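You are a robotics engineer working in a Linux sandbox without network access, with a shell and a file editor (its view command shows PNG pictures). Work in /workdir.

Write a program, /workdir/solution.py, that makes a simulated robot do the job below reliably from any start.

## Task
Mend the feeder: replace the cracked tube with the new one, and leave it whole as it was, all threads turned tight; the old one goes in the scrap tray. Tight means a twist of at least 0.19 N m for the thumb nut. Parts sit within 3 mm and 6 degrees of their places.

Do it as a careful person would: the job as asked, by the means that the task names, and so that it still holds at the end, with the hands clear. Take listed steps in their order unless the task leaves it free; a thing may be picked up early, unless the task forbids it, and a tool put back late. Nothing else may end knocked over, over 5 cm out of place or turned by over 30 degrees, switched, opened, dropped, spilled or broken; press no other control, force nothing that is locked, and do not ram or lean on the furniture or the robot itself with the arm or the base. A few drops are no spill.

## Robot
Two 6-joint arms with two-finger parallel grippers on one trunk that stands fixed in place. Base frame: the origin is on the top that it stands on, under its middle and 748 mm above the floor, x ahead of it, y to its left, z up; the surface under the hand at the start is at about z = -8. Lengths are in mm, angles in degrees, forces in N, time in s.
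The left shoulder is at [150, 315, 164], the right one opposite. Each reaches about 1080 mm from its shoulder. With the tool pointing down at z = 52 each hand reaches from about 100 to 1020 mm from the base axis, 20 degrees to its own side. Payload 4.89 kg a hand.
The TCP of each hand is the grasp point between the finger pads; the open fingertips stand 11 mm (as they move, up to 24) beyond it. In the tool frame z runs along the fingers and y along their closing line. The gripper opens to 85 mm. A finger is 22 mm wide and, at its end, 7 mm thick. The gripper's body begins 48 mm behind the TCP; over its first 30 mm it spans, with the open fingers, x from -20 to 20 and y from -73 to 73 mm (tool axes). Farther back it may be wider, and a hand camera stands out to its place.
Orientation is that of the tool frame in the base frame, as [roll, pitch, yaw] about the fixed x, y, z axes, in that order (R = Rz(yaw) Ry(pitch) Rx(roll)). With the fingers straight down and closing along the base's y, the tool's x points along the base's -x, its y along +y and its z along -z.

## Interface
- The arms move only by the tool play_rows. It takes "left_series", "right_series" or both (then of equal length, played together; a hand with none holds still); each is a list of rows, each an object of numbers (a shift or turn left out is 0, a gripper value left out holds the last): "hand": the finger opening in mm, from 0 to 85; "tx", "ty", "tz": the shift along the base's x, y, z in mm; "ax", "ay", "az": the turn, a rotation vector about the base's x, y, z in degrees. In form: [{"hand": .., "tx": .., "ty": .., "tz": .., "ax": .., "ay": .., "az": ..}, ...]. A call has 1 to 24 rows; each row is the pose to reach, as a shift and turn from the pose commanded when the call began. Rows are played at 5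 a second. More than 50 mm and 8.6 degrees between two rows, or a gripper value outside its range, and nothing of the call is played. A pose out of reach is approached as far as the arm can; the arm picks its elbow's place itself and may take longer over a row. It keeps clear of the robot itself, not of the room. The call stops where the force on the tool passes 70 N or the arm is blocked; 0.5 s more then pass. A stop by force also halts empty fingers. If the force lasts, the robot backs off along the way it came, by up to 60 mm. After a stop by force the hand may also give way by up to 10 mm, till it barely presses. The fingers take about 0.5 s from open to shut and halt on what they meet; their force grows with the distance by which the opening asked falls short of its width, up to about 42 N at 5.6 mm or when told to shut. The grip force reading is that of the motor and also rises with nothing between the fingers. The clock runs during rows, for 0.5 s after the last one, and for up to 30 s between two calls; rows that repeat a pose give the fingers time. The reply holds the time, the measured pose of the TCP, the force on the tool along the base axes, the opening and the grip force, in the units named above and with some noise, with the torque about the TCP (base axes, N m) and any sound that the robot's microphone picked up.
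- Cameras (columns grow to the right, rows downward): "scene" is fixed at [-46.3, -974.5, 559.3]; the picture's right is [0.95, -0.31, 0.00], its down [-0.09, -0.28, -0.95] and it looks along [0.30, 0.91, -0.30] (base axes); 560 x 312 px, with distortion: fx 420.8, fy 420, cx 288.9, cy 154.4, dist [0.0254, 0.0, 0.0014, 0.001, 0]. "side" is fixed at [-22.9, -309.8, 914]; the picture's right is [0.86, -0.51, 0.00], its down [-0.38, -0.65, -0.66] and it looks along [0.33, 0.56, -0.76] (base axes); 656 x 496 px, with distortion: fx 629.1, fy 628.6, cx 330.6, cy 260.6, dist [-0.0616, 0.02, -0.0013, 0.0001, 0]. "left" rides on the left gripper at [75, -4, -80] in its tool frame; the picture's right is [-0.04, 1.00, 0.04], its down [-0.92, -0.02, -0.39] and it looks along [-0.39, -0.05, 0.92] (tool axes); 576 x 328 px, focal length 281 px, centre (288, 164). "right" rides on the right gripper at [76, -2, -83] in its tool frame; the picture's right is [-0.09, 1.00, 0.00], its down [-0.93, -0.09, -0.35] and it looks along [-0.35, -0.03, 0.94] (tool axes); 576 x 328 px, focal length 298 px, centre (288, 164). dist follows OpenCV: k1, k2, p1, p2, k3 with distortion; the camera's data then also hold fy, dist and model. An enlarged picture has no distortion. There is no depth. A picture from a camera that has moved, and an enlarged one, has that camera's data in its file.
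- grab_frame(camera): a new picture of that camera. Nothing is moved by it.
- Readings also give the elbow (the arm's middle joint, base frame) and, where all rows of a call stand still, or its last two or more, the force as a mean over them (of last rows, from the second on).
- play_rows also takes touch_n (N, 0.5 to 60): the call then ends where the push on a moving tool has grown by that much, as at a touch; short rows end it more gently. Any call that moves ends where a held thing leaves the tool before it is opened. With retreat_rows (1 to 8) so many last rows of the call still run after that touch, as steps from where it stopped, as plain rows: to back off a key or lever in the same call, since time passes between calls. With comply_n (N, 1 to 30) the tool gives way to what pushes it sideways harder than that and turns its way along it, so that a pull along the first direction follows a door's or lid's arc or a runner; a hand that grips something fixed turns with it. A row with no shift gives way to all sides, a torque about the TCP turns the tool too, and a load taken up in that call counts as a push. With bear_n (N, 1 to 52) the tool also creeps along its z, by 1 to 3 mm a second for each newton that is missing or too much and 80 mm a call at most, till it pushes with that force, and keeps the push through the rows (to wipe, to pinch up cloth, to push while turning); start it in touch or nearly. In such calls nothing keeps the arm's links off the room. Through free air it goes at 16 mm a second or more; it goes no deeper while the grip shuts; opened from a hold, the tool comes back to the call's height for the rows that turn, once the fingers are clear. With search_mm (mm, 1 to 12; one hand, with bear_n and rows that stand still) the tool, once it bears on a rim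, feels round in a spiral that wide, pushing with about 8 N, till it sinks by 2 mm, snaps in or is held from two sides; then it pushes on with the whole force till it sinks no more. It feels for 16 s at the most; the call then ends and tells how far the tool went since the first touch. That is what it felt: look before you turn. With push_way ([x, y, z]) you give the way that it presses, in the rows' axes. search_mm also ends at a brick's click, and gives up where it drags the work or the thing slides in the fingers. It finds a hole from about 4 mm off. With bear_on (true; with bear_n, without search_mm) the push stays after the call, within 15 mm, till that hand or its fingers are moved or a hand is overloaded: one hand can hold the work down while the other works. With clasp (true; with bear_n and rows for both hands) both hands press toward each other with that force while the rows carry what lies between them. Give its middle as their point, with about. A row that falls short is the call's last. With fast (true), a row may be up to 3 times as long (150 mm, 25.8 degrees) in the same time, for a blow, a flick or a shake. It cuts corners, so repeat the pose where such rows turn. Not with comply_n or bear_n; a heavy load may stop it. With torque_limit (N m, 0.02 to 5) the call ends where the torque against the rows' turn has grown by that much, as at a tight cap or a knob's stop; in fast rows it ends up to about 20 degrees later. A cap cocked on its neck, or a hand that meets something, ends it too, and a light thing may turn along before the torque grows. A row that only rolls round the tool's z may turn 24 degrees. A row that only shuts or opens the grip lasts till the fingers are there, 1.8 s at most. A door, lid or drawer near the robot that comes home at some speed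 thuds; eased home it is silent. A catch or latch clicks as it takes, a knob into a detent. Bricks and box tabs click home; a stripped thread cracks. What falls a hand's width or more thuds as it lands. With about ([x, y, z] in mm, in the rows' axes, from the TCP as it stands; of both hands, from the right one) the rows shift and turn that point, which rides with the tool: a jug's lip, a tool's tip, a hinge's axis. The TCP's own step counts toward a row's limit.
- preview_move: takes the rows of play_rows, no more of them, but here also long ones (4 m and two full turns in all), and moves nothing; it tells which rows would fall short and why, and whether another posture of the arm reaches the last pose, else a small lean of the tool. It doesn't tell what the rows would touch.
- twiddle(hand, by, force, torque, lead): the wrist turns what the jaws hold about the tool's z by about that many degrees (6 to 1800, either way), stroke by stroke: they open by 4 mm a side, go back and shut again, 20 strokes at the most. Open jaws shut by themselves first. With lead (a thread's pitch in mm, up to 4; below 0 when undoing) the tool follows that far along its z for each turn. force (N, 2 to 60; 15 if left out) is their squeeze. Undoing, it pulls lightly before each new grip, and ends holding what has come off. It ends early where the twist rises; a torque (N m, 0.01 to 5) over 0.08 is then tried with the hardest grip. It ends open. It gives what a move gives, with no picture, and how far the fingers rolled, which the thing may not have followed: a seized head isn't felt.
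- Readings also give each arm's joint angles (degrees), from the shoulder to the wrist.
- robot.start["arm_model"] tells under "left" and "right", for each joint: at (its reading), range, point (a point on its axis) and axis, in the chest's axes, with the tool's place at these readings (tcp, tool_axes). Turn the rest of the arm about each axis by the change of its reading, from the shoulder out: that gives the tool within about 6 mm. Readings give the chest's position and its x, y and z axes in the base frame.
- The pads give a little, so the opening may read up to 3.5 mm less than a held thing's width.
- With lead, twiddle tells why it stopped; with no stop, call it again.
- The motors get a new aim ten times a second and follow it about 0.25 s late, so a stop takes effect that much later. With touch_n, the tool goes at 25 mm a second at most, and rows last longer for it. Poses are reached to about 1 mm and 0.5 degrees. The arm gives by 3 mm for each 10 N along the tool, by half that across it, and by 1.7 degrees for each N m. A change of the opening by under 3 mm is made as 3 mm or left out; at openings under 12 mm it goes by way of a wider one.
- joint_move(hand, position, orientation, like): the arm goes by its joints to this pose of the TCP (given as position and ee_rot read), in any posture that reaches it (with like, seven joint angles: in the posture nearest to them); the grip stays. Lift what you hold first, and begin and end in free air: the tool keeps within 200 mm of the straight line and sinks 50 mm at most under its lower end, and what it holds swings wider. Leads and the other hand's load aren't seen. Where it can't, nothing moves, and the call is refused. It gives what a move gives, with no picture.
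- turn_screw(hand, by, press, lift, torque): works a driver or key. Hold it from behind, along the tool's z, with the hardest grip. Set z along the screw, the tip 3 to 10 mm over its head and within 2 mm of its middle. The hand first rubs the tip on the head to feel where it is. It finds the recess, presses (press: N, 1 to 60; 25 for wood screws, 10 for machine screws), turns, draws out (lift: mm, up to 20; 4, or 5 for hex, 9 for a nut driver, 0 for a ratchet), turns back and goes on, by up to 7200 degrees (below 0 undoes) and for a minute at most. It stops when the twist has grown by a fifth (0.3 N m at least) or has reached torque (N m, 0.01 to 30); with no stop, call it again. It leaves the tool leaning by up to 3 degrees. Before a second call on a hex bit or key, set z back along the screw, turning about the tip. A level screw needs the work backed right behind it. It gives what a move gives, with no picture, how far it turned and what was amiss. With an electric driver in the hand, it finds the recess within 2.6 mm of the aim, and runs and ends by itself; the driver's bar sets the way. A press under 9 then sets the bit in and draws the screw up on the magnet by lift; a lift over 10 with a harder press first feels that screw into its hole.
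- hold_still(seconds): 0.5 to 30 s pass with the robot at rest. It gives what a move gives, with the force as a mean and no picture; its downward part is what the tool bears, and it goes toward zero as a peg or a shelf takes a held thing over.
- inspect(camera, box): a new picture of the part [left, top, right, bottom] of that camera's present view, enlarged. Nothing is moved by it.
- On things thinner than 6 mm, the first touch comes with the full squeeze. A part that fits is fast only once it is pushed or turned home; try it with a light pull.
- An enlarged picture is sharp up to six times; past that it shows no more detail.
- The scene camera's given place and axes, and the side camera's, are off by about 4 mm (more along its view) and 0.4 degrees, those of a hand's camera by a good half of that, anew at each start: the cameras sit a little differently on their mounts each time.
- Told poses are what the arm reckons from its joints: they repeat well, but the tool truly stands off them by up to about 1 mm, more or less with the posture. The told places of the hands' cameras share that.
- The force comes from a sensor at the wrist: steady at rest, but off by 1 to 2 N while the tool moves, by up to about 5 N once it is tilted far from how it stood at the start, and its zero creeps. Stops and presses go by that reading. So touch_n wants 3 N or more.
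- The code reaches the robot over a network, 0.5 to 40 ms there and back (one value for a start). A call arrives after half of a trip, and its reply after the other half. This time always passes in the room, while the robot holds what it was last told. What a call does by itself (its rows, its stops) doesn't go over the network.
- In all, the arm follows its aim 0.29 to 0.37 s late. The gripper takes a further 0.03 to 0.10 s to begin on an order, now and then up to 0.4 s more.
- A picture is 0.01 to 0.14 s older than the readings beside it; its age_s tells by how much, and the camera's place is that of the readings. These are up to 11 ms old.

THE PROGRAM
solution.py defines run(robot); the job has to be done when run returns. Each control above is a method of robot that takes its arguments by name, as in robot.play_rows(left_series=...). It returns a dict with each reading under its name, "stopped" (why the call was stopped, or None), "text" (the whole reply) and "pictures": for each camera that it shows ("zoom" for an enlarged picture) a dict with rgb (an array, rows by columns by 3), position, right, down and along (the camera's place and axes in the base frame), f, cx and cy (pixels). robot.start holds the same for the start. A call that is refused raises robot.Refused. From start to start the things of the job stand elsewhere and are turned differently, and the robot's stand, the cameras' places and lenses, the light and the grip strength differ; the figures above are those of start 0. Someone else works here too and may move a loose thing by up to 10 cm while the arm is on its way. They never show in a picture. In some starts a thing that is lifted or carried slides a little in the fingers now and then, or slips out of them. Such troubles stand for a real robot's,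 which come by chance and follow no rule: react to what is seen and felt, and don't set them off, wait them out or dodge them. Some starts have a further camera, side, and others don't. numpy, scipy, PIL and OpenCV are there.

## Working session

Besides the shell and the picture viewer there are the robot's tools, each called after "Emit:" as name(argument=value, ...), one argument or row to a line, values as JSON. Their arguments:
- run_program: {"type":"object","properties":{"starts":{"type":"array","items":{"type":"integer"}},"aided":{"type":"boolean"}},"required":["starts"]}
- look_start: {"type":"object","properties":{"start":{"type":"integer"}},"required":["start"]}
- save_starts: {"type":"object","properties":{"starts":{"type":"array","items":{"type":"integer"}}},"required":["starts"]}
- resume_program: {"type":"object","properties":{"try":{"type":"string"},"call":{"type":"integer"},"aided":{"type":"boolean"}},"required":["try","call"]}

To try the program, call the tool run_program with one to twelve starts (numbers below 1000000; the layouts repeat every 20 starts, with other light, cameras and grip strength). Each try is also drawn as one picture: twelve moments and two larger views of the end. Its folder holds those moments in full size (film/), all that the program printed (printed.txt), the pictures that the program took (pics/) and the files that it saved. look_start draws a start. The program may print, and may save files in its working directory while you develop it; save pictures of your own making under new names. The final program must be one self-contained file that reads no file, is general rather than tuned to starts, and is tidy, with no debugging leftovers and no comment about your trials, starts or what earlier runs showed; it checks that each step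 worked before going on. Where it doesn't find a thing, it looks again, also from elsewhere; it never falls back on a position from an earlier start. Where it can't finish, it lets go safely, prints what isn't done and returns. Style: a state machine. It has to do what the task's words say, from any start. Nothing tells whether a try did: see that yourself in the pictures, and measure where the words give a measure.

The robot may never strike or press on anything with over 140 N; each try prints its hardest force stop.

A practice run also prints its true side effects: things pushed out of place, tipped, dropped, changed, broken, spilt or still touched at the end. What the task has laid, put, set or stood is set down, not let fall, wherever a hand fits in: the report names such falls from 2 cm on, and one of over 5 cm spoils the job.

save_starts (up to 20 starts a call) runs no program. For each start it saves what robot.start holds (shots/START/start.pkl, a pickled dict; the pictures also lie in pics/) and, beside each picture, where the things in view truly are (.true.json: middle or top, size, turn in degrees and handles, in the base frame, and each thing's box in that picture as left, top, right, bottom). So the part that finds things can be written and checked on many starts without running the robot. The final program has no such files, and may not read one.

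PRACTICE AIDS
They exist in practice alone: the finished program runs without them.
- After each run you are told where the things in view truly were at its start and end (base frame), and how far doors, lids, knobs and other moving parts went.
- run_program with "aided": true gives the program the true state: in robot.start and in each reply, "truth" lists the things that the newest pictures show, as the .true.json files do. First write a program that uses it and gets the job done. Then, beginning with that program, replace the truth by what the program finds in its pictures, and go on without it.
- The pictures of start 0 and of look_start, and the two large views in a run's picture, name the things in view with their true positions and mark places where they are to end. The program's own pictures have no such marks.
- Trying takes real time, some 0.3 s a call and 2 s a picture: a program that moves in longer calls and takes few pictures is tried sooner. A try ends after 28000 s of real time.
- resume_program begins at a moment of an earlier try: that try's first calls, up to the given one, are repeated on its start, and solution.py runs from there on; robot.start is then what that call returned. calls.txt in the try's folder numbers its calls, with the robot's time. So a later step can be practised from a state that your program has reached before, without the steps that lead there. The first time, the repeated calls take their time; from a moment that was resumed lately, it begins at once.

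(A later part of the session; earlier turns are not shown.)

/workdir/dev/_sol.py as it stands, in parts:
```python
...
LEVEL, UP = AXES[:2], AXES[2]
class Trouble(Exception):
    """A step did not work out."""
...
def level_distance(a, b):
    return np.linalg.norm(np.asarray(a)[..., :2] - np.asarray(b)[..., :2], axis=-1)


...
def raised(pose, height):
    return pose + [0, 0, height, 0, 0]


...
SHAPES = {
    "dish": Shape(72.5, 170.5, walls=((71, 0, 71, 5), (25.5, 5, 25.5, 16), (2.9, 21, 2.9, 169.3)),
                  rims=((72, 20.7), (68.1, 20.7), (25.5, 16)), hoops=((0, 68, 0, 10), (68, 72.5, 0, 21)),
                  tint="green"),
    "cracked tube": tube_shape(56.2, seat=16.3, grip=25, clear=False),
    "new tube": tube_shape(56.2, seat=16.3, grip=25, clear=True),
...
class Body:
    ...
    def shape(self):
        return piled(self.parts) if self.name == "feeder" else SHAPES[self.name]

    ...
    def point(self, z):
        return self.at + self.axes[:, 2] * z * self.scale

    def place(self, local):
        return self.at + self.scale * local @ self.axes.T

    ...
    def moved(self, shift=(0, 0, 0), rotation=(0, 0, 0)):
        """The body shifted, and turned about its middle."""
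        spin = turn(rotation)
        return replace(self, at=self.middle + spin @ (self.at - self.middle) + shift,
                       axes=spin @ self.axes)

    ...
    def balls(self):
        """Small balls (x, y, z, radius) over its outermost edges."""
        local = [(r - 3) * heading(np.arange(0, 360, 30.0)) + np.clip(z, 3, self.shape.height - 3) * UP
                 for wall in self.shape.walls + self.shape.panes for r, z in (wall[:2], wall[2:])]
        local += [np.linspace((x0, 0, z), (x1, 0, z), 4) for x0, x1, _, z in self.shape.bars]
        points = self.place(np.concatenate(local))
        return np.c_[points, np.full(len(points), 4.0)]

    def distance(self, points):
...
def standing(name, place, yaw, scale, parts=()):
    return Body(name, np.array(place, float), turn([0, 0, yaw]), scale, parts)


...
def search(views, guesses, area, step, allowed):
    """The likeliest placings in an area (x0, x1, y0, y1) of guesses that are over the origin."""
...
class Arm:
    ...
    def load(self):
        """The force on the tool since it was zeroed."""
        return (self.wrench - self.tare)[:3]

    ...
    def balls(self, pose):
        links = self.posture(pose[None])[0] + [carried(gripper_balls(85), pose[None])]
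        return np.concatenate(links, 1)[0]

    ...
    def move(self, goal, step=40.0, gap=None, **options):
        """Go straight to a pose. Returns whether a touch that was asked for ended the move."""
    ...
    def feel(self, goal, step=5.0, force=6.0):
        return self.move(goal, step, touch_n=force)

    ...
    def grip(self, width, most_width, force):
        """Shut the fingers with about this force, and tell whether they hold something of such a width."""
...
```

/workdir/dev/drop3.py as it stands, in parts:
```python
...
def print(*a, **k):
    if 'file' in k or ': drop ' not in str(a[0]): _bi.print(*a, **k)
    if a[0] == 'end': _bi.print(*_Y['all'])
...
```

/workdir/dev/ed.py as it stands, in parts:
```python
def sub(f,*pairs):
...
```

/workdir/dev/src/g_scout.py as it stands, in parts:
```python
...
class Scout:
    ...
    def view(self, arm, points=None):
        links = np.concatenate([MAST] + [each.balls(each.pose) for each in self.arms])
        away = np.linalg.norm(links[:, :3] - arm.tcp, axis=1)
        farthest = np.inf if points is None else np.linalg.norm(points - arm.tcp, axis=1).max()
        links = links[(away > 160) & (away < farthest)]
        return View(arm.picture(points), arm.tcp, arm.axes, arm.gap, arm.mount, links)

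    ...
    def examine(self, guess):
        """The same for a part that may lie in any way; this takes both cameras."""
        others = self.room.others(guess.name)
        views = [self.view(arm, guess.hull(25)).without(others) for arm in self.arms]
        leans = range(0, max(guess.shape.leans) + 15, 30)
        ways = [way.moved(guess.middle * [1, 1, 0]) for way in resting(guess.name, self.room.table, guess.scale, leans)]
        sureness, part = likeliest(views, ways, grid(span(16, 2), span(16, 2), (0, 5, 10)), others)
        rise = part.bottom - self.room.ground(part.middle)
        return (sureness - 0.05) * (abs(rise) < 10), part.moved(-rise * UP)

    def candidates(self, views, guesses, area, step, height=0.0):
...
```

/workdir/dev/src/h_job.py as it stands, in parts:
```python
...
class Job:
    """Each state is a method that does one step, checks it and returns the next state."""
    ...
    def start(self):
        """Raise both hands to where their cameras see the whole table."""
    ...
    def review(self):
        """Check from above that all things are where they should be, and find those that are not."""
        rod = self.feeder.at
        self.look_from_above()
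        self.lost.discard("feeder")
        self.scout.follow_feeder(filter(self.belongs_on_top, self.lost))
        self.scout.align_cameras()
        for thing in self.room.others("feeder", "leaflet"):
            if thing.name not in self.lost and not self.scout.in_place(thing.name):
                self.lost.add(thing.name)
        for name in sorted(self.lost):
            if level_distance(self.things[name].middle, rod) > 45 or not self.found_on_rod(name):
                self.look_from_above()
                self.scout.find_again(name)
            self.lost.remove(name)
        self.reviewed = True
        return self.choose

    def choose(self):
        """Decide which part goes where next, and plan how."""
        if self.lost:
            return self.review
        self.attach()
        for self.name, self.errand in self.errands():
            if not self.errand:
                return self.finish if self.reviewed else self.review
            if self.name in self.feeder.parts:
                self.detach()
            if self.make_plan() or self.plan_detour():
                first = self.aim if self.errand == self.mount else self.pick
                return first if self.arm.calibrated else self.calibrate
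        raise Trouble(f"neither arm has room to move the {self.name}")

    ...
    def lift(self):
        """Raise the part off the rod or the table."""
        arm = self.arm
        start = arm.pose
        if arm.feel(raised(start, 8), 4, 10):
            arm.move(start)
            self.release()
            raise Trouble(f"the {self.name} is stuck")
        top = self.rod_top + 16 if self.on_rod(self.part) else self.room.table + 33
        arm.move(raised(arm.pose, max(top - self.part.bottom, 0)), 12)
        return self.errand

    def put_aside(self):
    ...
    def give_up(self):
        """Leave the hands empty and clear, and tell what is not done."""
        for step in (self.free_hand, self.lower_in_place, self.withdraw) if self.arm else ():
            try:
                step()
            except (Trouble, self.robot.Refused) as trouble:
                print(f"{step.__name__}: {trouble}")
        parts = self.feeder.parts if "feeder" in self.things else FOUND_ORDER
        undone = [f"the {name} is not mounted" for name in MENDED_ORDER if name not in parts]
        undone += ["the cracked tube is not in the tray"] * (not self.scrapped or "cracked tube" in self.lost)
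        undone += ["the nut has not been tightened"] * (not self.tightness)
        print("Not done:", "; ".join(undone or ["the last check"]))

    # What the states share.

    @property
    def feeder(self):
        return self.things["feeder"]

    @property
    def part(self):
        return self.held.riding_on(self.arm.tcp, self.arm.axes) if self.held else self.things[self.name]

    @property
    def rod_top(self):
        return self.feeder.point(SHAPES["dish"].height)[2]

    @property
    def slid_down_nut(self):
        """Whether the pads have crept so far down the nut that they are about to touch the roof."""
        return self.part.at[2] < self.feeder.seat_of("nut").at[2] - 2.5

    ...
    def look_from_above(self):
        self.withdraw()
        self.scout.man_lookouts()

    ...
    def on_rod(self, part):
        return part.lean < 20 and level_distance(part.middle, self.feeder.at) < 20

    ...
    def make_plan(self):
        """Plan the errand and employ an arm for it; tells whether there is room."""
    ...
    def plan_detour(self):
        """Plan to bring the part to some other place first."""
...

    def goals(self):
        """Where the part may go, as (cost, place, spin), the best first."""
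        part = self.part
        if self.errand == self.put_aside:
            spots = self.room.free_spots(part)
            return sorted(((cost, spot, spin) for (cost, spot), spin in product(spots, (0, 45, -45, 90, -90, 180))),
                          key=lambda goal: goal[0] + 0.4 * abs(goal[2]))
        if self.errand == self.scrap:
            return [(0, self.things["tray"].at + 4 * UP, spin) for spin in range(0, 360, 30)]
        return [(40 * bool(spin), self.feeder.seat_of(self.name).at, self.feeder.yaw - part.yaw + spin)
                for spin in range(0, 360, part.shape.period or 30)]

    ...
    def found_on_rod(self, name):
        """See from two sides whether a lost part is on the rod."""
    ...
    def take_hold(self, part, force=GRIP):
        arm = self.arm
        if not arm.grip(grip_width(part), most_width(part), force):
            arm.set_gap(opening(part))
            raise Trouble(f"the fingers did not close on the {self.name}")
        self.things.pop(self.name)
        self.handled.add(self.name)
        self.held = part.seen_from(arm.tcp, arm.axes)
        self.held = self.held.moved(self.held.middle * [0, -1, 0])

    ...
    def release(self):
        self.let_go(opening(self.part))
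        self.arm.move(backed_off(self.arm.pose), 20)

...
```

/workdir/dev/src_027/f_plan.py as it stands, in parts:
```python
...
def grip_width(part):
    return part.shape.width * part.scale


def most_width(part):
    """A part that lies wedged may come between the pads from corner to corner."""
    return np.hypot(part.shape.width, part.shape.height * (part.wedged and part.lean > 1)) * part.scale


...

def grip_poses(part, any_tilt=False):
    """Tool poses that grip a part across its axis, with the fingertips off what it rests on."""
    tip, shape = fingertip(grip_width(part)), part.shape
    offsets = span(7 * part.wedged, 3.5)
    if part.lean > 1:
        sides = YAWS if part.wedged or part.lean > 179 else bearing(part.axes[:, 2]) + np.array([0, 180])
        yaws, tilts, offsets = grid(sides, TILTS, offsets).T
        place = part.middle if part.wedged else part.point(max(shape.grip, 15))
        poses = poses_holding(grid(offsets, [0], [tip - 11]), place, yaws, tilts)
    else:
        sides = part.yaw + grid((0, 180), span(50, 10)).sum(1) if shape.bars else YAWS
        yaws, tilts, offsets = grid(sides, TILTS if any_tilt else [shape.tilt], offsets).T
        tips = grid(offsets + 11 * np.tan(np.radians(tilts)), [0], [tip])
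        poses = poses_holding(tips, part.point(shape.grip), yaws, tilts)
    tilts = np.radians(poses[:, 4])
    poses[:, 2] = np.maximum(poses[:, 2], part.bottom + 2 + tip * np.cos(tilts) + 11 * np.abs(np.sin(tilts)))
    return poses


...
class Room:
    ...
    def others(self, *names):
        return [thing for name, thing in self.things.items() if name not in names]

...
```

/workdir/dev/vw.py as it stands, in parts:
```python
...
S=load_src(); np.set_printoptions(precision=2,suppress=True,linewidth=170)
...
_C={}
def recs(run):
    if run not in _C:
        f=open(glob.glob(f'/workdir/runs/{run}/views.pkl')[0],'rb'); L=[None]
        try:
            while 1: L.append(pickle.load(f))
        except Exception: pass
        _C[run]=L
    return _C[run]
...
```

```bash
cd /workdir/dev; python3 - <<'E'
import re,glob,numpy as np
n=0
for f in sorted(glob.glob('/workdir/runs/0[12]*_*/log.txt')):
    run=f.split('/')[3]
    if run<'020': continue
    out=[];st='';last='';drop=0
    for l in open(f):
        if l.startswith('STATE'): st=l[6:].split(' #')[0]
        if l.startswith('DROP'): drop=1
        m=re.search(r'gauge v\d+ (.*?) mid.*change\(tool\) \[(.*?)\]',l)
        if m and not drop:
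            d=np.array(m[2].split(),float); n+=1
            if np.abs(d[[0,2]]).max()>2.8: out.append(f"{m[1][:5]}({d[0]:.0f},{d[2]:.0f})")
        m=re.search(r'r#\d+ t\d+ . (\w+)<',l)
        if m: last=m[1]
        if '!! play_shifts' in l and 'slipped' in l and not drop and 'set_gap' not in last: out.append(f"OUT[{st} after {last}]")
    if out: print(run.replace('_start','/'),*out)
print(n)
E
awk '/^DROP 3/{p=1} p' ../runs/028_start10/log.txt | grep -E "sight.*feeder" | head -2 | sed 's/  */ /g' | cut -c1-130;  awk '/^DROP 2/{p=1} /^DROP 3/{exit} p' ../runs/028_start10/log.txt | grep -E "sight.*feeder|r#" | tail -14 | sed 's/  */ /g' | cut -c1-130
```

```text
022/75 nut(-0,8) OUT[mount nut after lift]
023/84 OUT[put_aside nut after lift]
024/6 OUT[lift nut after feel]
026/99 OUT[mount roof after lift]
027/110 colla(1,-3)
028/13 OUT[put_aside nut after travel] OUT[put_aside nut after set_down]
028/18 OUT[lift nut after feel]
665
 sight v152 0.08 feeder mid [177.2 254.3 81.6] lean 0.0 yaw -90 moved [ -7.2 -12.5 0. ] TRUE [176.0, 152.0, 89.0] yaw -87.0 tilt 6
 sight v153 0.10 feeder mid [193.7 268.8 81.6] lean 0.0 yaw -90 moved [9.3 2. 0. ] TRUE [176.0, 152.0, 89.0] yaw -87.0 tilt 6
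 r#345 t464 l travel<carry_over n11 [153.3 -95.9 166.7 55.2 12.6] g48.1/49 F[ 0.1 0.4 -0.3] M-0.02 
 r#346 t467 l travel<carry_over n14 [357.2 243.8 90.4 67.6 36.2] g48.1/49 F[ 0.2 0.3 -0.3] M-0.01 
 r#348 t468 l set_down<put_aside n1 [357.5 243.6 89.1 67.6 36.2] g48.1/49 F[-0.3 -0.2 1. ] M-0.05 
 r#349 t472 l feel<set_down n17 [357.6 242.9 20.4 67.7 36.2] g48.1/49 F[-0.1 0. 3.1] M-0.06 stopped in row 16 (left hand): the for
 r#350 t473 l set_gap<let_go n2 [357.6 243. 20.3 67.7 36.2] g69.5/0 F[0. 0.4 2. ] M-0.02 
 r#351 t475 l release<set_down n5 [337.7 195.1 90.4 67.6 36.2] g69.5/0 F[0.7 1.4 0.8] M-0.01 
 r#352 t479 l travel<pick n5 [360.8 228.8 98.7 90. 14.8] g69.5/0 F[-0.6 -0.1 0. ] M-0.02 
 r#354 t483 l feel<reach_for n15 [359.9 248.3 29.1 89.9 14.9] g69.5/0 F[0.1 0.7 0.6] M-0.01 
 r#355 t484 l set_gap<grip n2 [359.8 248.3 29.2 89.9 14.9] g47.7/49 F[-0.9 0.5 0.1] M-0.02 
 r#356 t486 l feel<lift n3 [359.7 248. 36.8 89.9 14.9] g47.7/49 F[-0.4 -0.1 -1. ] M-0.02 
 r#357 t487 l lift<<module> n3 [359.7 248.3 61.8 89.9 14.9] g47.7/49 F[-0.3 -0.2 -0.6] M-0.01 
 r#358 t488 l travel<_put n3 [283.3 286.6 76.3 89.3 15. ] g47.7/49 F[-0.1 -0.9 -0.9] M0.00 
 r#359 t489 l set_gap<_put n2 [283.4 286.5 76.4 89.3 15. ] g67.6/0 F[ 0.5 -0.4 -0.6] M0.03 
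 r#360 t492 l _put<<module> n8 [283.4 286.5 76.4 89.3 15. ] g67.6/0 F[ 0. -0.6 -0.6] M0.01 
```

```bash
cd /workdir/dev; python3 - <<'E'
import pickle
f=open('/workdir/runs/028_start10/views.pkl','rb'); last=None
for i in range(1,155):
    d=pickle.load(f); t=d['truth'].get('feeder dish'); c=d['truth'].get('perch collar')
    if t:
        k=(t['centre'],t['tilt'],c and c['yaw'])
        if k[:2]!=last: print(i,k,'prev seen',globals().get('p'))
        last=k[:2]; p=i
E
awk '/^DROP 2/{p=1} /r#345/{exit} p' ../runs/028_start10/log.txt | grep -E "sight v14|gauge|r#|plan.*array" | tail -22 | sed 's/  */ /g; s/array//g' | cut -c1-120
```

```text
1 ([185.0, 264.0, 82.0], 0, -90.0) prev seen None
150 ([176.0, 152.0, 89.0], 6, -61.0) prev seen 149
 r#321 t440 l travel<withdraw n12 [304.3 230.3 654.7 0. -19.9] g68.5/0 F[-1.3 -0.4 -1.4] M-0.07 
 r#322 t441 l set_gap<withdraw n2 [305.5 229.7 654.6 -0.1 -20. ] g85.3/0 F[-0.7 0.6 -1.6] M-0.01 
 r#323 t443 r man_lookouts<look_from_above n7 [ 304.8 -231. 655.3 -0.1 -19.6] g85.3/0 F[ 0.2 0.2 -0.4] M0.02 
 sight v140 1.01 tray mid [266.2 465.7 10.8] lean 0.0 yaw -6 moved [-0.8 -1.6 0. ] 
 sight v141 1.09 new tube mid [182.9 24. 23.8] lean 0.0 yaw 0 moved [-0.7 -1.3 0. ] TRUE [183.0, 24.0, 24.0] yaw -73.0 t
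 sight v142 0.98 nut mid [310.2 200.3 9.5] lean 0.0 yaw -147 moved [-0.2 0.1 0. ] TRUE [310.0, 200.0, 10.0] yaw -37.0 ti
 sight v143 0.90 roof mid [109.7 124.9 15. ] lean 0.0 yaw -90 moved [-0.8 0.3 0. ] TRUE [110.0, 125.0, 16.0] yaw -90.0 t
 sight v144 0.95 ring mid [249. 140.1 1.9] lean 0.0 yaw -90 moved [0.2 0.1 0. ] TRUE [249.0, 140.0, 3.0] yaw -116.0 tilt
 plan left short tube (([156.1, 213.6, 38.9, 67.6, 15. ]), ([360. , 250. , -4.6]), 68)
 r#337 t449 r employ<make_plan n7 [ 59. -200.4 680.5 40.1 0. ] g85.3/0 F[ 0. 1. -0.3] M0.04 
 r#338 t450 l set_gap<travel n2 [305. 230.1 654.8 -0.1 -20. ] g69.3/0 F[-0.3 0.8 -2. ] M-0.02 
 r#339 t454 l travel<pick n15 [148.7 196.7 108.5 67.5 15. ] g69.3/0 F[ 0.6 1.9 -0.3] M-0.01 
 sight v149 1.08 short tube mid [158.1 216.8 33.3] lean 21.3 yaw 171 moved [ 0.3 -1. 0.1] TRUE [158.0, 217.0, 34.0] yaw 
 r#341 t458 l feel<reach_for n15 [156.4 212.6 39.6 60.2 14.8] g69.3/0 F[ 0.2 0.9 -1.1] M-0.01 
 r#342 t459 l set_gap<grip n2 [156.4 211.7 40.7 60.1 14.9] g48.1/49 F[-0.6 -2.6 4. ] M-0.04 
 r#343 t460 l feel<lift n2 [155.7 212.3 46.5 60. 15.1] g48.1/49 F[-0.5 -5.3 -0.9] M-0.13 
 r#344 t461 l lift<<module> n2 [155.5 214. 60.3 60.2 14.8] g48.1/49 F[-0.1 0.2 -8.3] M0.02 
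```

```bash
cd /workdir/dev; for r in 026_start90 026_start95 027_start103 027_start107; do echo $r $(awk '/^STATE/{st=$2" "$3} /register.*\), \(.*\), \(/{print "cal"; } /sight v.* feeder|seated.*nut/{ if(match($0,/(mid|rod) \[[^]]*\]/)) print substr(st,1,3) substr($0,RSTART+4,RLENGTH-4)}' ../runs/$r/log.txt | sed 's/  */ /g; s/\[ /[/; s/ [-0-9.]* *\]/]/'); done | cut -c1-420; grep -E "register" ../runs/026_start90/log.txt | tail -1 | cut -c1-140; grep -E "sight.*(nut|roof|ring|collar|tube)" ../runs/026_start90/log.txt | head -8 | sed 's/  */ /g' | cut -c1-60
```

```text
026_start90 cal rev[201.8 260.9] rev[199.6 264.5] aim[202.1 260.7] mou[201.5 260.6] lea[202. 260.7] aim[201.8 260.6] mou[201.8 260.1] lea[201.9 260.5] aim[201.4 261.] mou[201.3 260.] lea[201.3 260.4] aim[201.4 260.6] mou[201.3 260.6] lea[201.6 260.5] aim[201.5 260.3] mou[202.4 257.] lea[201.5 260.1] aim[201.5 259.9] mou[201.2 260.5] tig[198.8 261.4] cho[198.8 261.4] rev[198.3 261.3] rev[198.5 262.3]
026_start95 cal aim[301.2 148.5] mou[301.5 148.3] lea[301.6 148.5] aim[302.1 148.5] mou[301.7 149.] lea[301.5 148.2] lea[301.7 148.5] aim[301.8 148.3] mou[301.5 148.5] lea[301.8 148.3] aim[302. 147.8] mou[302.1 147.6] lea[302.2 147.5] aim[302.2 147.8] mou[304.1 143.3] lea[301.9 147.5] aim[302.1 147.4] mou[302.1 147.2] tig[300.4 148.4] cho[300.4 148.4] rev[300.5 147.7] rev[301.7 154.2]
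027_start103 cal cal aim[349.4 -130.9] mou[349.3 -131.4] lea[349.3 -130.7] aim[349.5 -131.2] mou[350.1 -131.5] lea[350.6 -131.4] lea[350.5 -131.6] aim[349.2 -130.9] mou[349.1 -130.8] lea[348.9 -130.5] aim[349.3 -131.] mou[349. -130.9] lea[349.1 -131.] aim[349.2 -131.] mou[348.8 -130.7] lea[349.5 -131.3] aim[349.6 -131.4] mou[349.1 -131.4] tig[348.6 -132.3] cho[348.6 -132.3] rev[347.7 -131.9] rev[345.6 -130.1]
027_start107 cal aim[230.8 -166.8] aim[231.2 -166.6] mou[231.6 -167.] lea[231. -166.5] aim[232.4 -167.7] mou[232.8 -167.7] lea[232.6 -167.7] aim[232. -166.5] mou[232.4 -167.] lea[232. -166.2] aim[232.1 -166.8] mou[232.1 -166.7] lea[232.3 -166.8] aim[232.6 -167.1] mou[232. -167.] lea[232.3 -166.9] aim[232.5 -167.] mou[232.4 -166.7] tig[231.1 -167.8] cho[231.1 -167.8] rev[231.9 -168.1] rev[231.2 -168.3]
  register [(10, 0.91), (11, 0.88), (12, 0.73), (13, 0.89)] [201.4 261.8  -3.6] 1.013 [[-0.5, -2.78, -4.6, -0.08, -0.24, 0.01]] 
 sight v9 1.08 new tube mid [180.8 26.7 27. ] lean 0.0 yaw 0
 sight v14 0.96 nut mid [200.9 262.4 172.4] lean 0.0 yaw -86
 sight v16 0.89 roof mid [202.2 261.2 138.5] lean 0.0 yaw -8
 sight v18 0.92 ring mid [202.4 261.1 119.7] lean 0.0 yaw -8
 sight v20 1.09 short tube mid [202.6 260.7 98.8] lean 0.0 y
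 sight v22 0.86 collar mid [202.3 261.8 74.2] lean 0.0 yaw -
 sight v24 0.93 cracked tube mid [202.2 261.6 41.4] lean 0.0
 sight v31 1.08 new tube mid [182.6 22.9 24.9] lean 0.0 yaw 
```

View /workdir/runs/026_start90/film.png

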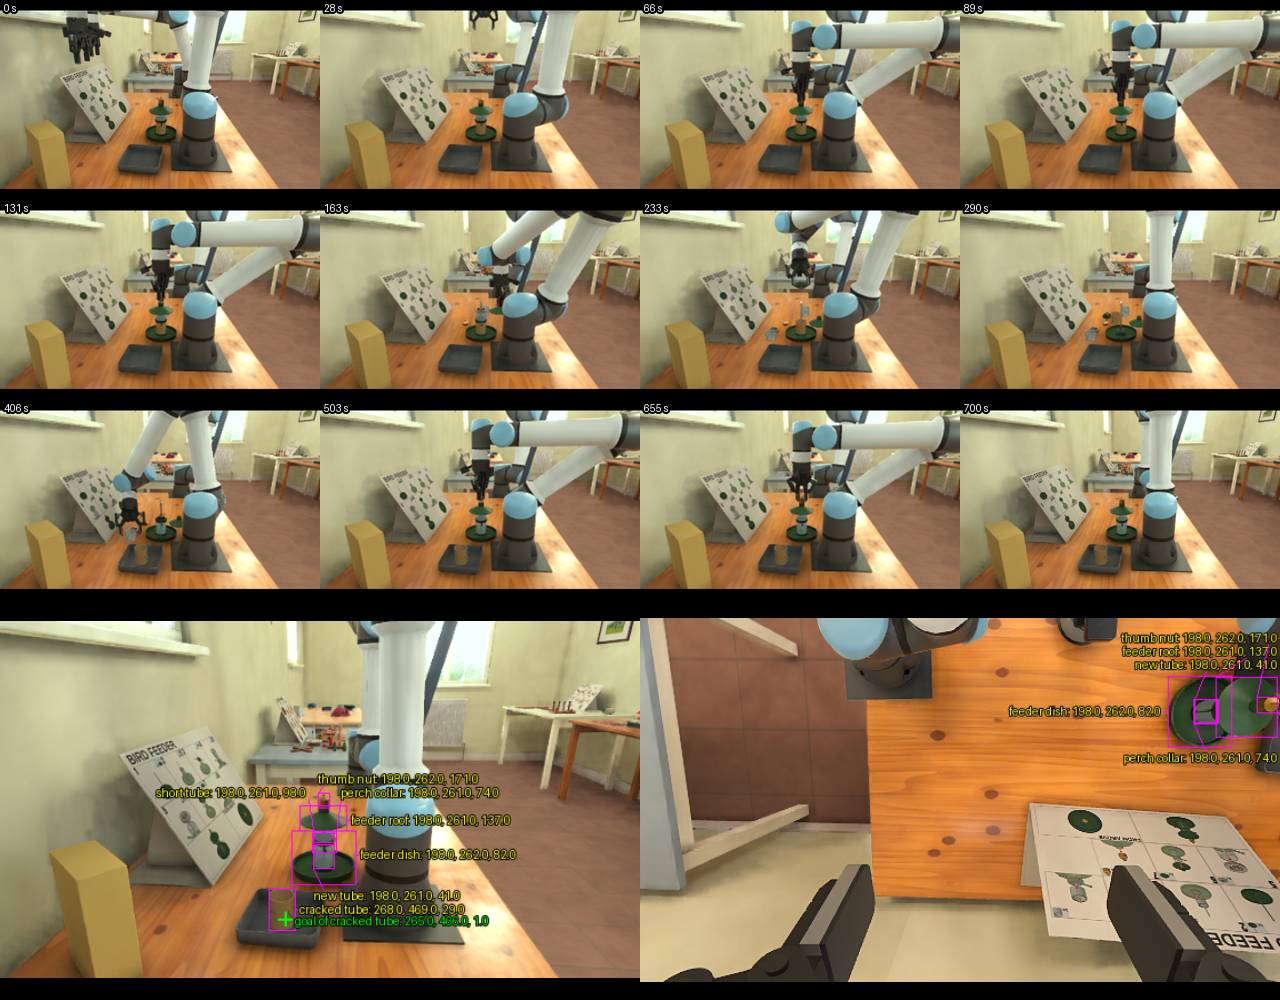

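```bash
cd /workdir/dev; python3 - <<'E'
import re
for run in ('026_start90','026_start95','027_start107'):
    out='';p=0
    for l in open(f'/workdir/runs/{run}/log.txt'):
        if l.startswith('STATE screw'): p=1
        if l.startswith('STATE tighten'): p=2; out+=' ||'
        if l.startswith('STATE review') and p: break
        m=re.search(r' (\w+)<(\S+) n\d+ \[(.*?)\] g(\S+) F\[(.*?)\] M(\S+)',l)
        if m and p and (m[2]=='grip' or (p==2 and run[-2:]=='90')):
            q=m[3].split(); F=[round(float(x)) for x in m[5].split()]; out+=f" {q[0][1:]},{q[1][1:]}({F[0]},{F[1]})"
    print(run,m[4] if m else '',out)
E
```

```text
026_start90   00.6,62.(0,0) 99.7,62.5(0,5) 99.2,62.7(0,0) 99.5,61.6(0,1) 99.7,61.7(0,0) 98.4,61.6(1,1) || 98.,61.7(-1,0) 98.,61.7(-1,0) 98.,61.7(-1,0) 98.,61.7(-1,0) 98.4,61.8(-1,0) 98.5,61.8(0,0) 98.7,61.8(-1,1) 98.8,61.8(0,0) 98.8,61.6(0,0) 98.8,61.6(0,0) 98.6,61.6(3,0) 98.6,61.6(0,0) 98.6,61.6(0,0) 98.7,61.6(0,-1) 98.6,61.6(-1,-1) 98.5,61.5(0,0) 98.6,61.5(0,0) 98.7,61.5(-1,0) 98.6,61.5(-1,0) 98.6,61.5(0,0) 98.2,61.5(0,0)
026_start95   01.9,47.7(0,0) 01.1,47.8(0,0) 00.9,47.9(0,0) 00.7,48.(0,0) 00.2,48.3(0,0) 00.2,48.2(0,0) 00.2,48.2(0,0) ||
027_start107   30.8,167.5(-1,2) 31.,167.6(0,-3) 31.4,167.4(0,2) 30.9,167.3(0,-2) 30.8,167.6(-1,0) 30.9,167.7(-1,3) ||
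```

```bash
cd /workdir/dev; diff -r src src_027 | grep -c '^[<>]'; rm -rf src_028; cp -r src src_028; python3 - <<'E'
import re,glob,numpy as np
D={}
for f in sorted(glob.glob('/workdir/runs/02[2367]_*/log.txt')):
    st=''
    for l in open(f):
        if l.startswith('STATE'): st=l[6:].split(' #')[0]
        m=re.search(r' lift<\S+ n\d+ \[(.*?)\] g(\S+) F\[(.*?)\]',l)
        if m: D.setdefault(st,[]).append(np.array(m[3].split(),float))
for k,v in D.items(): v=np.array(v); print(k,len(v),'Fz',v[:,2].min(),v[:,2].max(),'side',np.hypot(v[:,0],v[:,1]).max().round(1))
E
./ev 028_start18 2 60 140 short | grep -v "exam v[0-9]* 0.[0-5]" | grep -v "exam.*nut" | tail -14; grep -E "Sorry|room|plan.*collar.*array" ../runs/028_start11/log.txt | tail -3 | cut -c1-140
```

```text
44
lift nut 98 Fz -2.1 -0.3 side 1.4
lift roof 91 Fz -2.3 -0.1 side 1.6
lift ring 90 Fz -1.7 0.1 side 1.7
lift short tube 92 Fz -1.6 0.6 side 1.7
lift collar 95 Fz -2.4 0.1 side 1.8
lift cracked tube 47 Fz -2.5 0.1 side 1.3
lift new tube 45 Fz -2.2 0.0 side 1.0
 r#542 t724 l set_gap<grip n2 [391. 113. 29.7 -10. -0.1] g46.4/0 F[0.4 0.6 0.3] M-0.01 
 !! pick ('the fingers did not close on the short tube')
 sight v367 0.25 short tube [403.7 114.4 20.2] lean 92.4 yaw 9 moved [6.2 2.4 -0.] TRUE [400, 113, 21] yaw 175.0 tilt 90
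 sight v368 0.98 short tube [399.3 112.1 20.2] lean 90.4 yaw -4 moved [1.8 0.1 0.] TRUE [400, 113, 21] yaw 175.0 tilt 90
 sight v369 0.73 short tube [400.3 112.4 20.2] lean 89.9 yaw -5 moved [1. 0.2 -0.] TRUE [400, 113, 21] yaw 175.0 tilt 90
 r#562 t748 l feel<reach_for n15 [393.2 113.3 29.4 -9.9 0.1] g75.3/0 F[0.1 0. 1.1] M-0.01 
 r#563 t749 l set_gap<grip n2 [393.1 113.3 29.3 -10. 0.1] g46.4/0 F[0. 0.4 -0.6] M0.00 
 !! pick ('the fingers did not close on the short tube')
 sight v378 0.46 short tube [406.8 108.4 20.2] lean 90.9 yaw -8 moved [6.5 -4. -0.] TRUE [397, 112, 21] yaw 167.0 tilt 90
 sight v379 0.98 short tube [396.8 111.1 20.2] lean 90.4 yaw -13 moved [-3.5 -1.3 0.] TRUE [397, 112, 21] yaw 167.0 tilt 90
 sight v380 0.86 short tube [397.6 111.7 20.1] lean 90.3 yaw -13 moved [0.8 0.6 -0.1] TRUE [397, 112, 21] yaw 167.0 tilt 90
 r#583 t772 l feel<reach_for n15 [391. 109.3 29.3 20. -0.3] g75.3/0 F[0.1 0.1 -1.1] M-0.01 
 r#584 t774 l set_gap<grip n2 [391. 109.2 29.4 20. -0.3] g46.4/0 F[-0.1 0.1 0.8] M0.00 
 !! pick ('the fingers did not close on the short tube')
  !! choose Trouble('neither arm has room to move the collar')
  !! choose Trouble('neither arm has room to move the collar')
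  !! choose Trouble('neither arm has room to move the collar')
```

```bash
cd /workdir/dev; python3 - <<'E'
from ed import sub
sub('src/f_plan.py',
('def most_width(part):','def grip_poses'),
'''def width_range(part):
    """The least and the most width between the pads; a part that lies wedged is gripped any way round."""
    width, height = grip_width(part), part.shape.height * part.scale
    return (min(width, height), np.hypot(width, height)) if part.wedged and part.lean > 1 else (width, width)


def opening(part):
    return min(max(width_range(part)) + (6 if part.wedged else 22), 85)


''',
'part.point(max(shape.grip, 15))','part.point(shape.grip + 11.5)')
sub('src/g_scout.py',
'''        return (sureness - 0.05) * (abs(rise) < 10), part.moved(-rise * UP)
''','''        propped = 7 < rise < 30 and any(thing.distance(part.balls()[:, :3]).min() < 5 for thing in others)
        return (sureness - 0.05) * (propped or abs(rise) < 10), part if propped else part.moved(-rise * UP)
''')
sub('src/h_job.py',
'arm.grip(grip_width(part), most_width(part), force)','arm.grip(*width_range(part), force)',
'''        for name in sorted(self.lost):
            if level_distance(self.things[name].middle, rod) > 45 or not self.found_on_rod(name):
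                self.look_from_above()
''','''        for name in sorted(self.lost, key=lambda name: (-SHAPES[name].radius, name)):
            last_seen = self.things[name].middle
            covered = any(level_distance(part.middle, last_seen) < part.shape.radius * part.scale
                          for part in self.fallen if part.name not in self.lost)
            if not covered and not (level_distance(last_seen, rod) < 45 and self.found_on_rod(name)):
                self.look_from_above()
''',
'if self.make_plan() or self.plan_detour():','if self.make_plan() or self.plan_detour() or self.plan_clearing():',
'''        if arm.feel(raised(start, 8), 4, 10):
            arm.move(start)
            self.release()
            raise Trouble(f"the {self.name} is stuck")
        top = self.rod_top + 16 if self.on_rod(self.part) else self.room.table + 33
        arm.move(raised(arm.pose, max(top - self.part.bottom, 0)), 12)
        return self.errand
''','''        if not arm.feel(raised(start, 8), 4, 10):
            top = self.rod_top + 16 if self.on_rod(self.part) else self.room.table + 33
            arm.move(raised(arm.pose, max(top - self.part.bottom, 0)), 12)
            if arm.load[2] > -7:
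                return self.errand
        arm.feel(start)
        self.release()
        raise Trouble(f"the {self.name} is stuck")
''',
'''    @property
    def scrapped(self):
''','''    @property
    def fallen(self):
        """The loose parts of the mended feeder that do not stand upright on the table."""
        return [part for part in self.room.others("feeder", "leaflet", "tray", "cracked tube")
                if part.lean > 1 or part.at[2] > self.room.table + 2]

    @property
    def scrapped(self):
''',
'''        parts = self.feeder.parts
        fallen = [part for part in self.room.others("feeder", "leaflet", "tray", "cracked tube")
                  if part.lean > 1 or part.at[2] > self.room.table + 2]
''','''        parts, fallen = self.feeder.parts, self.fallen
''',
'''    def goals(self):
''','''    def plan_clearing(self):
        """Plan to move a loose neighbour out of the way of the part."""
        part = self.part
        neighbours = self.room.others(part.name, "feeder", "leaflet", "tray", "cracked tube")
        for gap, self.name in sorted((other.distance(part.balls()[:, :3]).min(), other.name) for other in neighbours):
            if gap < 25 and self.plan_detour():
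                return True
        self.name = part.name
        return False

    def goals(self):
''')
E
grep -n "most_width" src/*.py; awk 'length>120{print FILENAME": "FNR}' src/*.py
cat > ny9.py <<'E'
from vw import *
import re,vw
def load(run,ns):
    f=open(f'/workdir/runs/{run}/views.pkl','rb'); vw._C[run]={}
    for i in range(1,max(ns)+1):
        d=pickle.load(f)
        if i in ns: vw._C[run][i]=d
    return [view(run,n) for n in ns]
for s in (11,15):
    run=f'028_start{s}'; v=view(run,len(recs(run))-1)
    class R: start=start(s); Refused=Exception
    j=S.Job(R); j.things.update(v.things); j.room.table=j.feeder.at[2]; j.room.depth=450; j.arm=j.arms[0]; j.employ=lambda a:None
    for k in range(4):
        try: j.choose()
        except S.Trouble as e: print(e); break
        print(s,j.name,j.errand.__name__,j.part.wedged,j.plan.grip.round(),j.plan.place.round())
        if j.errand==j.mount: break
        j.things[j.name]=S.standing(j.name,j.plan.place,j.part.yaw+j.plan.yaw-j.plan.grip[3],j.part.scale)
E
python3 ny9.py
```

```text
src/e_arm.py:180:    def grip(self, width, most_width, force):
src/e_arm.py:185:        if not max(asked + 1.5, width - 5) < self.gap < most_width + 3:
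11 nut put_aside False [363.  77.  25.  30. -15.] [ 260. -175.   -3.]
11 short tube put_aside False [257.  51.  31. -20.  15.] [ 435. -175.   -3.]
11 collar put_aside False [323.  40.  22.  86. -30.] [160.  50.  -3.]
11 collar mount False [159.  56.  22. -84.  45.] [346. -66.  68.]
15 ring put_aside False [184.  78.  15.  10. -15.] [160. 175.  -9.]
15 collar mount False [231.  61.  16.  61.  45.] [302. 149.  59.]
```

```bash
cd /workdir/dev; python3 - <<'E'
from ed import sub
sub('src/h_job.py',
'''        start = arm.pose
        if not arm.feel''','''        start, borne = arm.pose, min(arm.load[2], 0)
        if not arm.feel''',
'if arm.load[2] > -7:','if arm.load[2] > borne - 7:')
E
./build.sh dev; cat drop3.py >> ../solution.py; echo "DROPS=4; MOST_REPEATS=3" >> ../solution.py
```

```text
1951 solution.py
```

Emit:
run_program(
  starts=[8,10,11,12,15,16,18,19],
  aided=true,
)

```text
start 8: the program ran to its end; ended at 1860 s after 1058 calls; force stops 0; side effects: none; picture: runs/029_start8/film.png
truly, at the start (base frame, mm): feeder dish middle [253.0, 155.0, 87.0], turned -124.0 degrees; new tube middle [208.0, -33.0, 25.0], turned 84.0 degrees; perch collar middle [253.0, 155.0, 78.0], turned -124.0 degrees; short tube middle [253.0, 155.0, 104.0], turned -124.0 degrees; feeder roof middle [253.0, 155.0, 145.0], turned -124.0 degrees; thumb nut middle [253.0, 155.0, 181.0], turned -124.0 degrees; cracked tube middle [253.0, 155.0, 43.0], turned -124.0 degrees; scrap tray top [346.0, 361.0, 0.0], turned -102.0 degrees; scrap tray middle [346.0, 361.0, 9.0], turned -102.0 degrees; leaflet middle [520.0, -46.0, 121.0], turned -108.0 degrees; bird seed carton middle [713.0, 507.0, 88.0], turned -146.0 degrees
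truly, at the end (base frame, mm): feeder dish middle [253.0, 155.0, 87.0], turned -124.0 degrees; new tube middle [208.0, -33.0, 25.0], turned 84.0 degrees; perch collar middle [253.0, 155.0, 78.0], turned -124.0 degrees; short tube middle [253.0, 155.0, 104.0], turned -124.0 degrees; top ring middle [253.0, 155.0, 126.0], turned -124.0 degrees; feeder roof middle [149.0, 140.0, 29.0], turned 113.0 degrees; thumb nut middle [311.0, 25.0, 11.0], turned -51.0 degrees; cracked tube middle [253.0, 155.0, 43.0], turned -124.0 degrees; scrap tray top [346.0, 361.0, 0.0], turned -102.0 degrees
roof
pick: the roof is not where it was
review: the roof is nowhere to be seen
review: the roof is nowhere to be seen
review: the roof is nowhere to be seen
Not done: the new tube is not mounted; the roof is not mounted; the nut is not mounted; the cracked tube is not in the tray; the nut has not been tightened
end 1859.6 1058 915
D ok D

start 10: the program ran to its end; ended at 460 s after 327 calls; force stops 1, the hardest at 70 N; side effects: none; picture: runs/029_start10/film.png
truly, at the start (base frame, mm): feeder dish middle [185.0, 264.0, 82.0], turned -90.0 degrees; new tube middle [183.0, 24.0, 24.0], turned -73.0 degrees; perch collar middle [185.0, 264.0, 74.0], turned -90.0 degrees; short tube middle [185.0, 264.0, 98.0], turned -90.0 degrees; feeder roof middle [186.0, 264.0, 138.0], turned -90.0 degrees; thumb nut middle [185.0, 264.0, 171.0], turned -90.0 degrees; cracked tube middle [186.0, 264.0, 41.0], turned -90.0 degrees; scrap tray top [265.0, 467.0, 1.0], turned -97.0 degrees; leaflet middle [516.0, 112.0, 138.0], turned -94.0 degrees
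truly, at the end (base frame, mm): feeder dish middle [185.0, 264.0, 82.0], turned -91.0 degrees; new tube middle [183.0, 24.0, 24.0], turned -73.0 degrees; perch collar middle [184.0, 263.0, 74.0], turned -90.0 degrees; short tube middle [332.0, 276.0, 16.0], turned 27.0 degrees; top ring middle [261.0, 153.0, 3.0], turned -90.0 degrees; feeder roof middle [110.0, 125.0, 16.0], turned -90.0 degrees; thumb nut middle [311.0, 200.0, 10.0], turned -35.0 degrees; cracked tube middle [185.0, 264.0, 41.0], turned -90.0 degrees; scrap tray top [265.0, 467.0, 1.0], turned -97.0 degrees
short tube
put_aside: the right arm was held up: stopped in row 4 (right hand): the force on the tool passed its limit at 70 N (the readings are from after the stop); the commanded pose is now the measured one
end 458.4 327 117
D ok D ok D ok D ok

start 11: the program ran to its end; ended at 2809 s after 1240 calls; force stops 0; side effects: feeder perches was dropped, not set down; picture: runs/029_start11/film.png
truly, at the start (base frame, mm): feeder dish middle [346.0, -65.0, 88.0], turned -143.0 degrees; new tube middle [246.0, -275.0, 27.0], turned -136.0 degrees; perch collar middle [346.0, -65.0, 80.0], turned -143.0 degrees; short tube middle [346.0, -65.0, 105.0], turned -143.0 degrees; feeder roof middle [346.0, -65.0, 147.0], turned -143.0 degrees; thumb nut middle [346.0, -65.0, 182.0], turned -143.0 degrees; cracked tube middle [346.0, -65.0, 45.0], turned -143.0 degrees; scrap tray top [279.0, 198.0, 2.0], turned -72.0 degrees; leaflet middle [568.0, 64.0, 137.0], turned -73.0 degrees
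truly, at the end (base frame, mm): feeder dish middle [347.0, -63.0, 88.0], turned -142.0 degrees; new tube middle [246.0, -275.0, 27.0], turned -136.0 degrees; perch collar middle [362.0, -12.0, 25.0], turned -156.0 degrees; short tube middle [259.0, 51.0, 18.0], turned -141.0 degrees; top ring middle [317.0, -193.0, 4.0], turned -126.0 degrees; feeder roof middle [185.0, -50.0, 18.0], turned -142.0 degrees; thumb nut middle [361.0, 75.0, 12.0], turned -110.0 degrees; cracked tube middle [348.0, -64.0, 45.0], turned -142.0 degrees; scrap tray top [279.0, 198.0, 2.0], turned -72.0 degrees
collar
review: the collar is nowhere to be seen
review: the collar is nowhere to be seen
review: the collar is nowhere to be seen
Not done: the new tube is not mounted; the collar is not mounted; the short tube is not mounted; the ring is not mounted; the roof is not mounted; the nut is not mounted; the cracked tube is not in the tray; the nut has not been tightened
end 2808.9 1240 1015
D ok D ok D ok D

start 12: the program ran to its end; ended at 1141 s after 669 calls; force stops 0; side effects: none; picture: runs/029_start12/film.png
truly, at the start (base frame, mm): feeder dish middle [303.0, -14.0, 85.0], turned -81.0 degrees; new tube middle [280.0, -199.0, 26.0], turned 98.0 degrees; perch collar middle [303.0, -14.0, 77.0], turned -81.0 degrees; short tube middle [303.0, -14.0, 101.0], turned -81.0 degrees; feeder roof middle [303.0, -14.0, 141.0], turned -81.0 degrees; thumb nut middle [303.0, -14.0, 175.0], turned -81.0 degrees; cracked tube middle [303.0, -14.0, 43.0], turned -81.0 degrees; scrap tray top [273.0, 330.0, 2.0], turned -82.0 degrees; bird seed carton middle [628.0, 501.0, 82.0], turned -92.0 degrees; leaflet middle [554.0, 57.0, 138.0], turned -94.0 degrees
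truly, at the end (base frame, mm): feeder dish middle [303.0, -13.0, 85.0], turned -80.0 degrees; new tube middle [284.0, -204.0, 26.0], turned 100.0 degrees; perch collar middle [303.0, -13.0, 77.0], turned -80.0 degrees; short tube middle [303.0, -13.0, 101.0], turned -81.0 degrees; top ring middle [303.0, -13.0, 122.0], turned -81.0 degrees; feeder roof middle [427.0, -197.0, 21.0], turned 132.0 degrees; thumb nut middle [284.0, 124.0, 12.0], turned -2.0 degrees; cracked tube middle [303.0, -12.0, 43.0], turned -81.0 degrees; scrap tray top [273.0, 330.0, 2.0], turned -82.0 degrees
roof
put_aside: the part slipped out of the fingers
review: the roof is nowhere to be seen
pick: the hand met something on its way to the roof
pick: the hand met something on its way to the roof
pick: the hand met something on its way to the roof
Not done: the new tube is not mounted; the roof is not mounted; the nut is not mounted; the cracked tube is not in the tray; the nut has not been tightened
end 1140.8 669 475
D ok D ok D

start 15: the program ran to its end; ended at 513 s after 317 calls; force stops 0; side effects: none; picture: runs/029_start15/film.png
truly, at the start (base frame, mm): feeder dish middle [302.0, 149.0, 78.0], turned -73.0 degrees; new tube middle [229.0, -25.0, 20.0], turned 68.0 degrees; perch collar middle [302.0, 149.0, 69.0], turned -73.0 degrees; short tube middle [302.0, 149.0, 93.0], turned -73.0 degrees; feeder roof middle [302.0, 149.0, 133.0], turned -73.0 degrees; thumb nut middle [302.0, 149.0, 167.0], turned -73.0 degrees; cracked tube middle [302.0, 149.0, 36.0], turned -73.0 degrees; scrap tray top [318.0, 486.0, -4.0], turned -104.0 degrees; bird seed carton middle [564.0, 654.0, 78.0], turned -19.0 degrees; leaflet middle [572.0, 164.0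, 128.0], turned -92.0 degrees; scrap tray middle [318.0, 486.0, 6.0], turned -104.0 degrees
truly, at the end (base frame, mm): 
collar
end 495.8 317 107
D ok D ok D ok D ok

start 16: the program ran to its end; ended at 1250 s after 727 calls; force stops 0; side effects: none; picture: runs/029_start16/film.png
truly, at the start (base frame, mm): feeder dish middle [277.0, 120.0, 94.0], turned -112.0 degrees; new tube middle [258.0, -85.0, 31.0], turned 97.0 degrees; perch collar middle [277.0, 120.0, 85.0], turned -112.0 degrees; short tube middle [277.0, 120.0, 112.0], turned -112.0 degrees; feeder roof middle [277.0, 120.0, 155.0], turned -112.0 degrees; thumb nut middle [277.0, 120.0, 193.0], turned -112.0 degrees; cracked tube middle [277.0, 120.0, 49.0], turned -112.0 degrees; scrap tray top [294.0, 406.0, 4.0], turned -73.0 degrees; bird seed carton middle [566.0, 656.0, 94.0], turned -100.0 degrees; leaflet middle [568.0, 198.0, 136.0], turned -84.0 degrees
truly, at the end (base frame, mm): feeder dish middle [277.0, 121.0, 94.0], turned -112.0 degrees; new tube middle [258.0, -85.0, 31.0], turned 97.0 degrees; perch collar middle [277.0, 120.0, 85.0], turned -112.0 degrees; short tube middle [277.0, 120.0, 112.0], turned -112.0 degrees; top ring middle [277.0, 120.0, 135.0], turned -111.0 degrees; feeder roof middle [364.0, 3.0, 34.0], turned -63.0 degrees; thumb nut middle [386.0, 25.0, 15.0], turned -67.0 degrees; cracked tube middle [277.0, 120.0, 49.0], turned -112.0 degrees; scrap tray top [294.0, 406.0, 4.0], turned -73.0 degrees
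roof
pick: the roof is not where it was
pick: the roof is not where it was
review: the roof is nowhere to be seen
pick: the roof is not where it was
Not done: the new tube is not mounted; the roof is not mounted; the nut is not mounted; the cracked tube is not in the tray; the nut has not been tightened
end 1249.8 727 595
D

start 18: the program ran to its end; ended at 629 s after 455 calls; force stops 0; side effects: none; picture: runs/029_start18/film.png
truly, at the start (base frame, mm): feeder dish middle [218.0, 151.0, 91.0], turned -101.0 degrees; new tube middle [210.0, -50.0, 26.0], turned 38.0 degrees; perch collar middle [218.0, 151.0, 81.0], turned -101.0 degrees; short tube middle [218.0, 151.0, 108.0], turned -101.0 degrees; feeder roof middle [218.0, 151.0, 152.0], turned -101.0 degrees; thumb nut middle [218.0, 151.0, 190.0], turned -101.0 degrees; cracked tube middle [218.0, 151.0, 45.0], turned -101.0 degrees; scrap tray top [284.0, 377.0, -2.0], turned -81.0 degrees; leaflet middle [517.0, 161.0, 131.0], turned -87.0 degrees; bird seed carton middle [563.0, 525.0, 58.0], turned 144.0 degrees
truly, at the end (base frame, mm): 
short tube
end 627.4 455 182
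D ok D ok D ok D ok

start 19: the program ran to its end; ended at 1056 s after 545 calls; force stops 0; side effects: none; picture: runs/029_start19/film.png
truly, at the start (base frame, mm): feeder dish middle [298.0, -19.0, 83.0], turned -82.0 degrees; new tube middle [352.0, -344.0, 24.0], turned 67.0 degrees; perch collar middle [298.0, -19.0, 75.0], turned -82.0 degrees; short tube middle [298.0, -19.0, 100.0], turned -82.0 degrees; feeder roof middle [298.0, -19.0, 140.0], turned -82.0 degrees; thumb nut middle [298.0, -19.0, 175.0], turned -82.0 degrees; cracked tube middle [298.0, -19.0, 41.0], turned -82.0 degrees; scrap tray top [252.0, 199.0, -1.0], turned -83.0 degrees; bird seed carton middle [542.0, 383.0, 85.0], turned -34.0 degrees; leaflet middle [551.0, -142.0, 138.0], turned -84.0 degrees
truly, at the end (base frame, mm): feeder dish middle [298.0, -19.0, 83.0], turned -83.0 degrees; new tube middle [298.0, -20.0, 41.0], turned -15.0 degrees; perch collar middle [215.0, -47.0, 16.0], turned 113.0 degrees; short tube middle [385.0, -124.0, 15.0], turned -83.0 degrees; top ring middle [177.0, 48.0, 1.0], turned -81.0 degrees; feeder roof middle [260.0, -174.0, 15.0], turned -82.0 degrees; thumb nut middle [185.0, -100.0, 9.0], turned -36.0 degrees; cracked tube middle [252.0, 199.0, 28.0], turned -113.0 degrees; scrap tray top [252.0, 199.0, -1.0], turned -83.0 degrees
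collar
pick: the hand met something on its way to the collar
pick: the hand met something on its way to the collar
pick: the hand met something on its way to the collar
Not done: the collar is not mounted; the short tube is not mounted; the ring is not mounted; the roof is not mounted; the nut is not mounted; the nut has not been tightened
end 1055.7 545 286
D ok D ok D ok D
```

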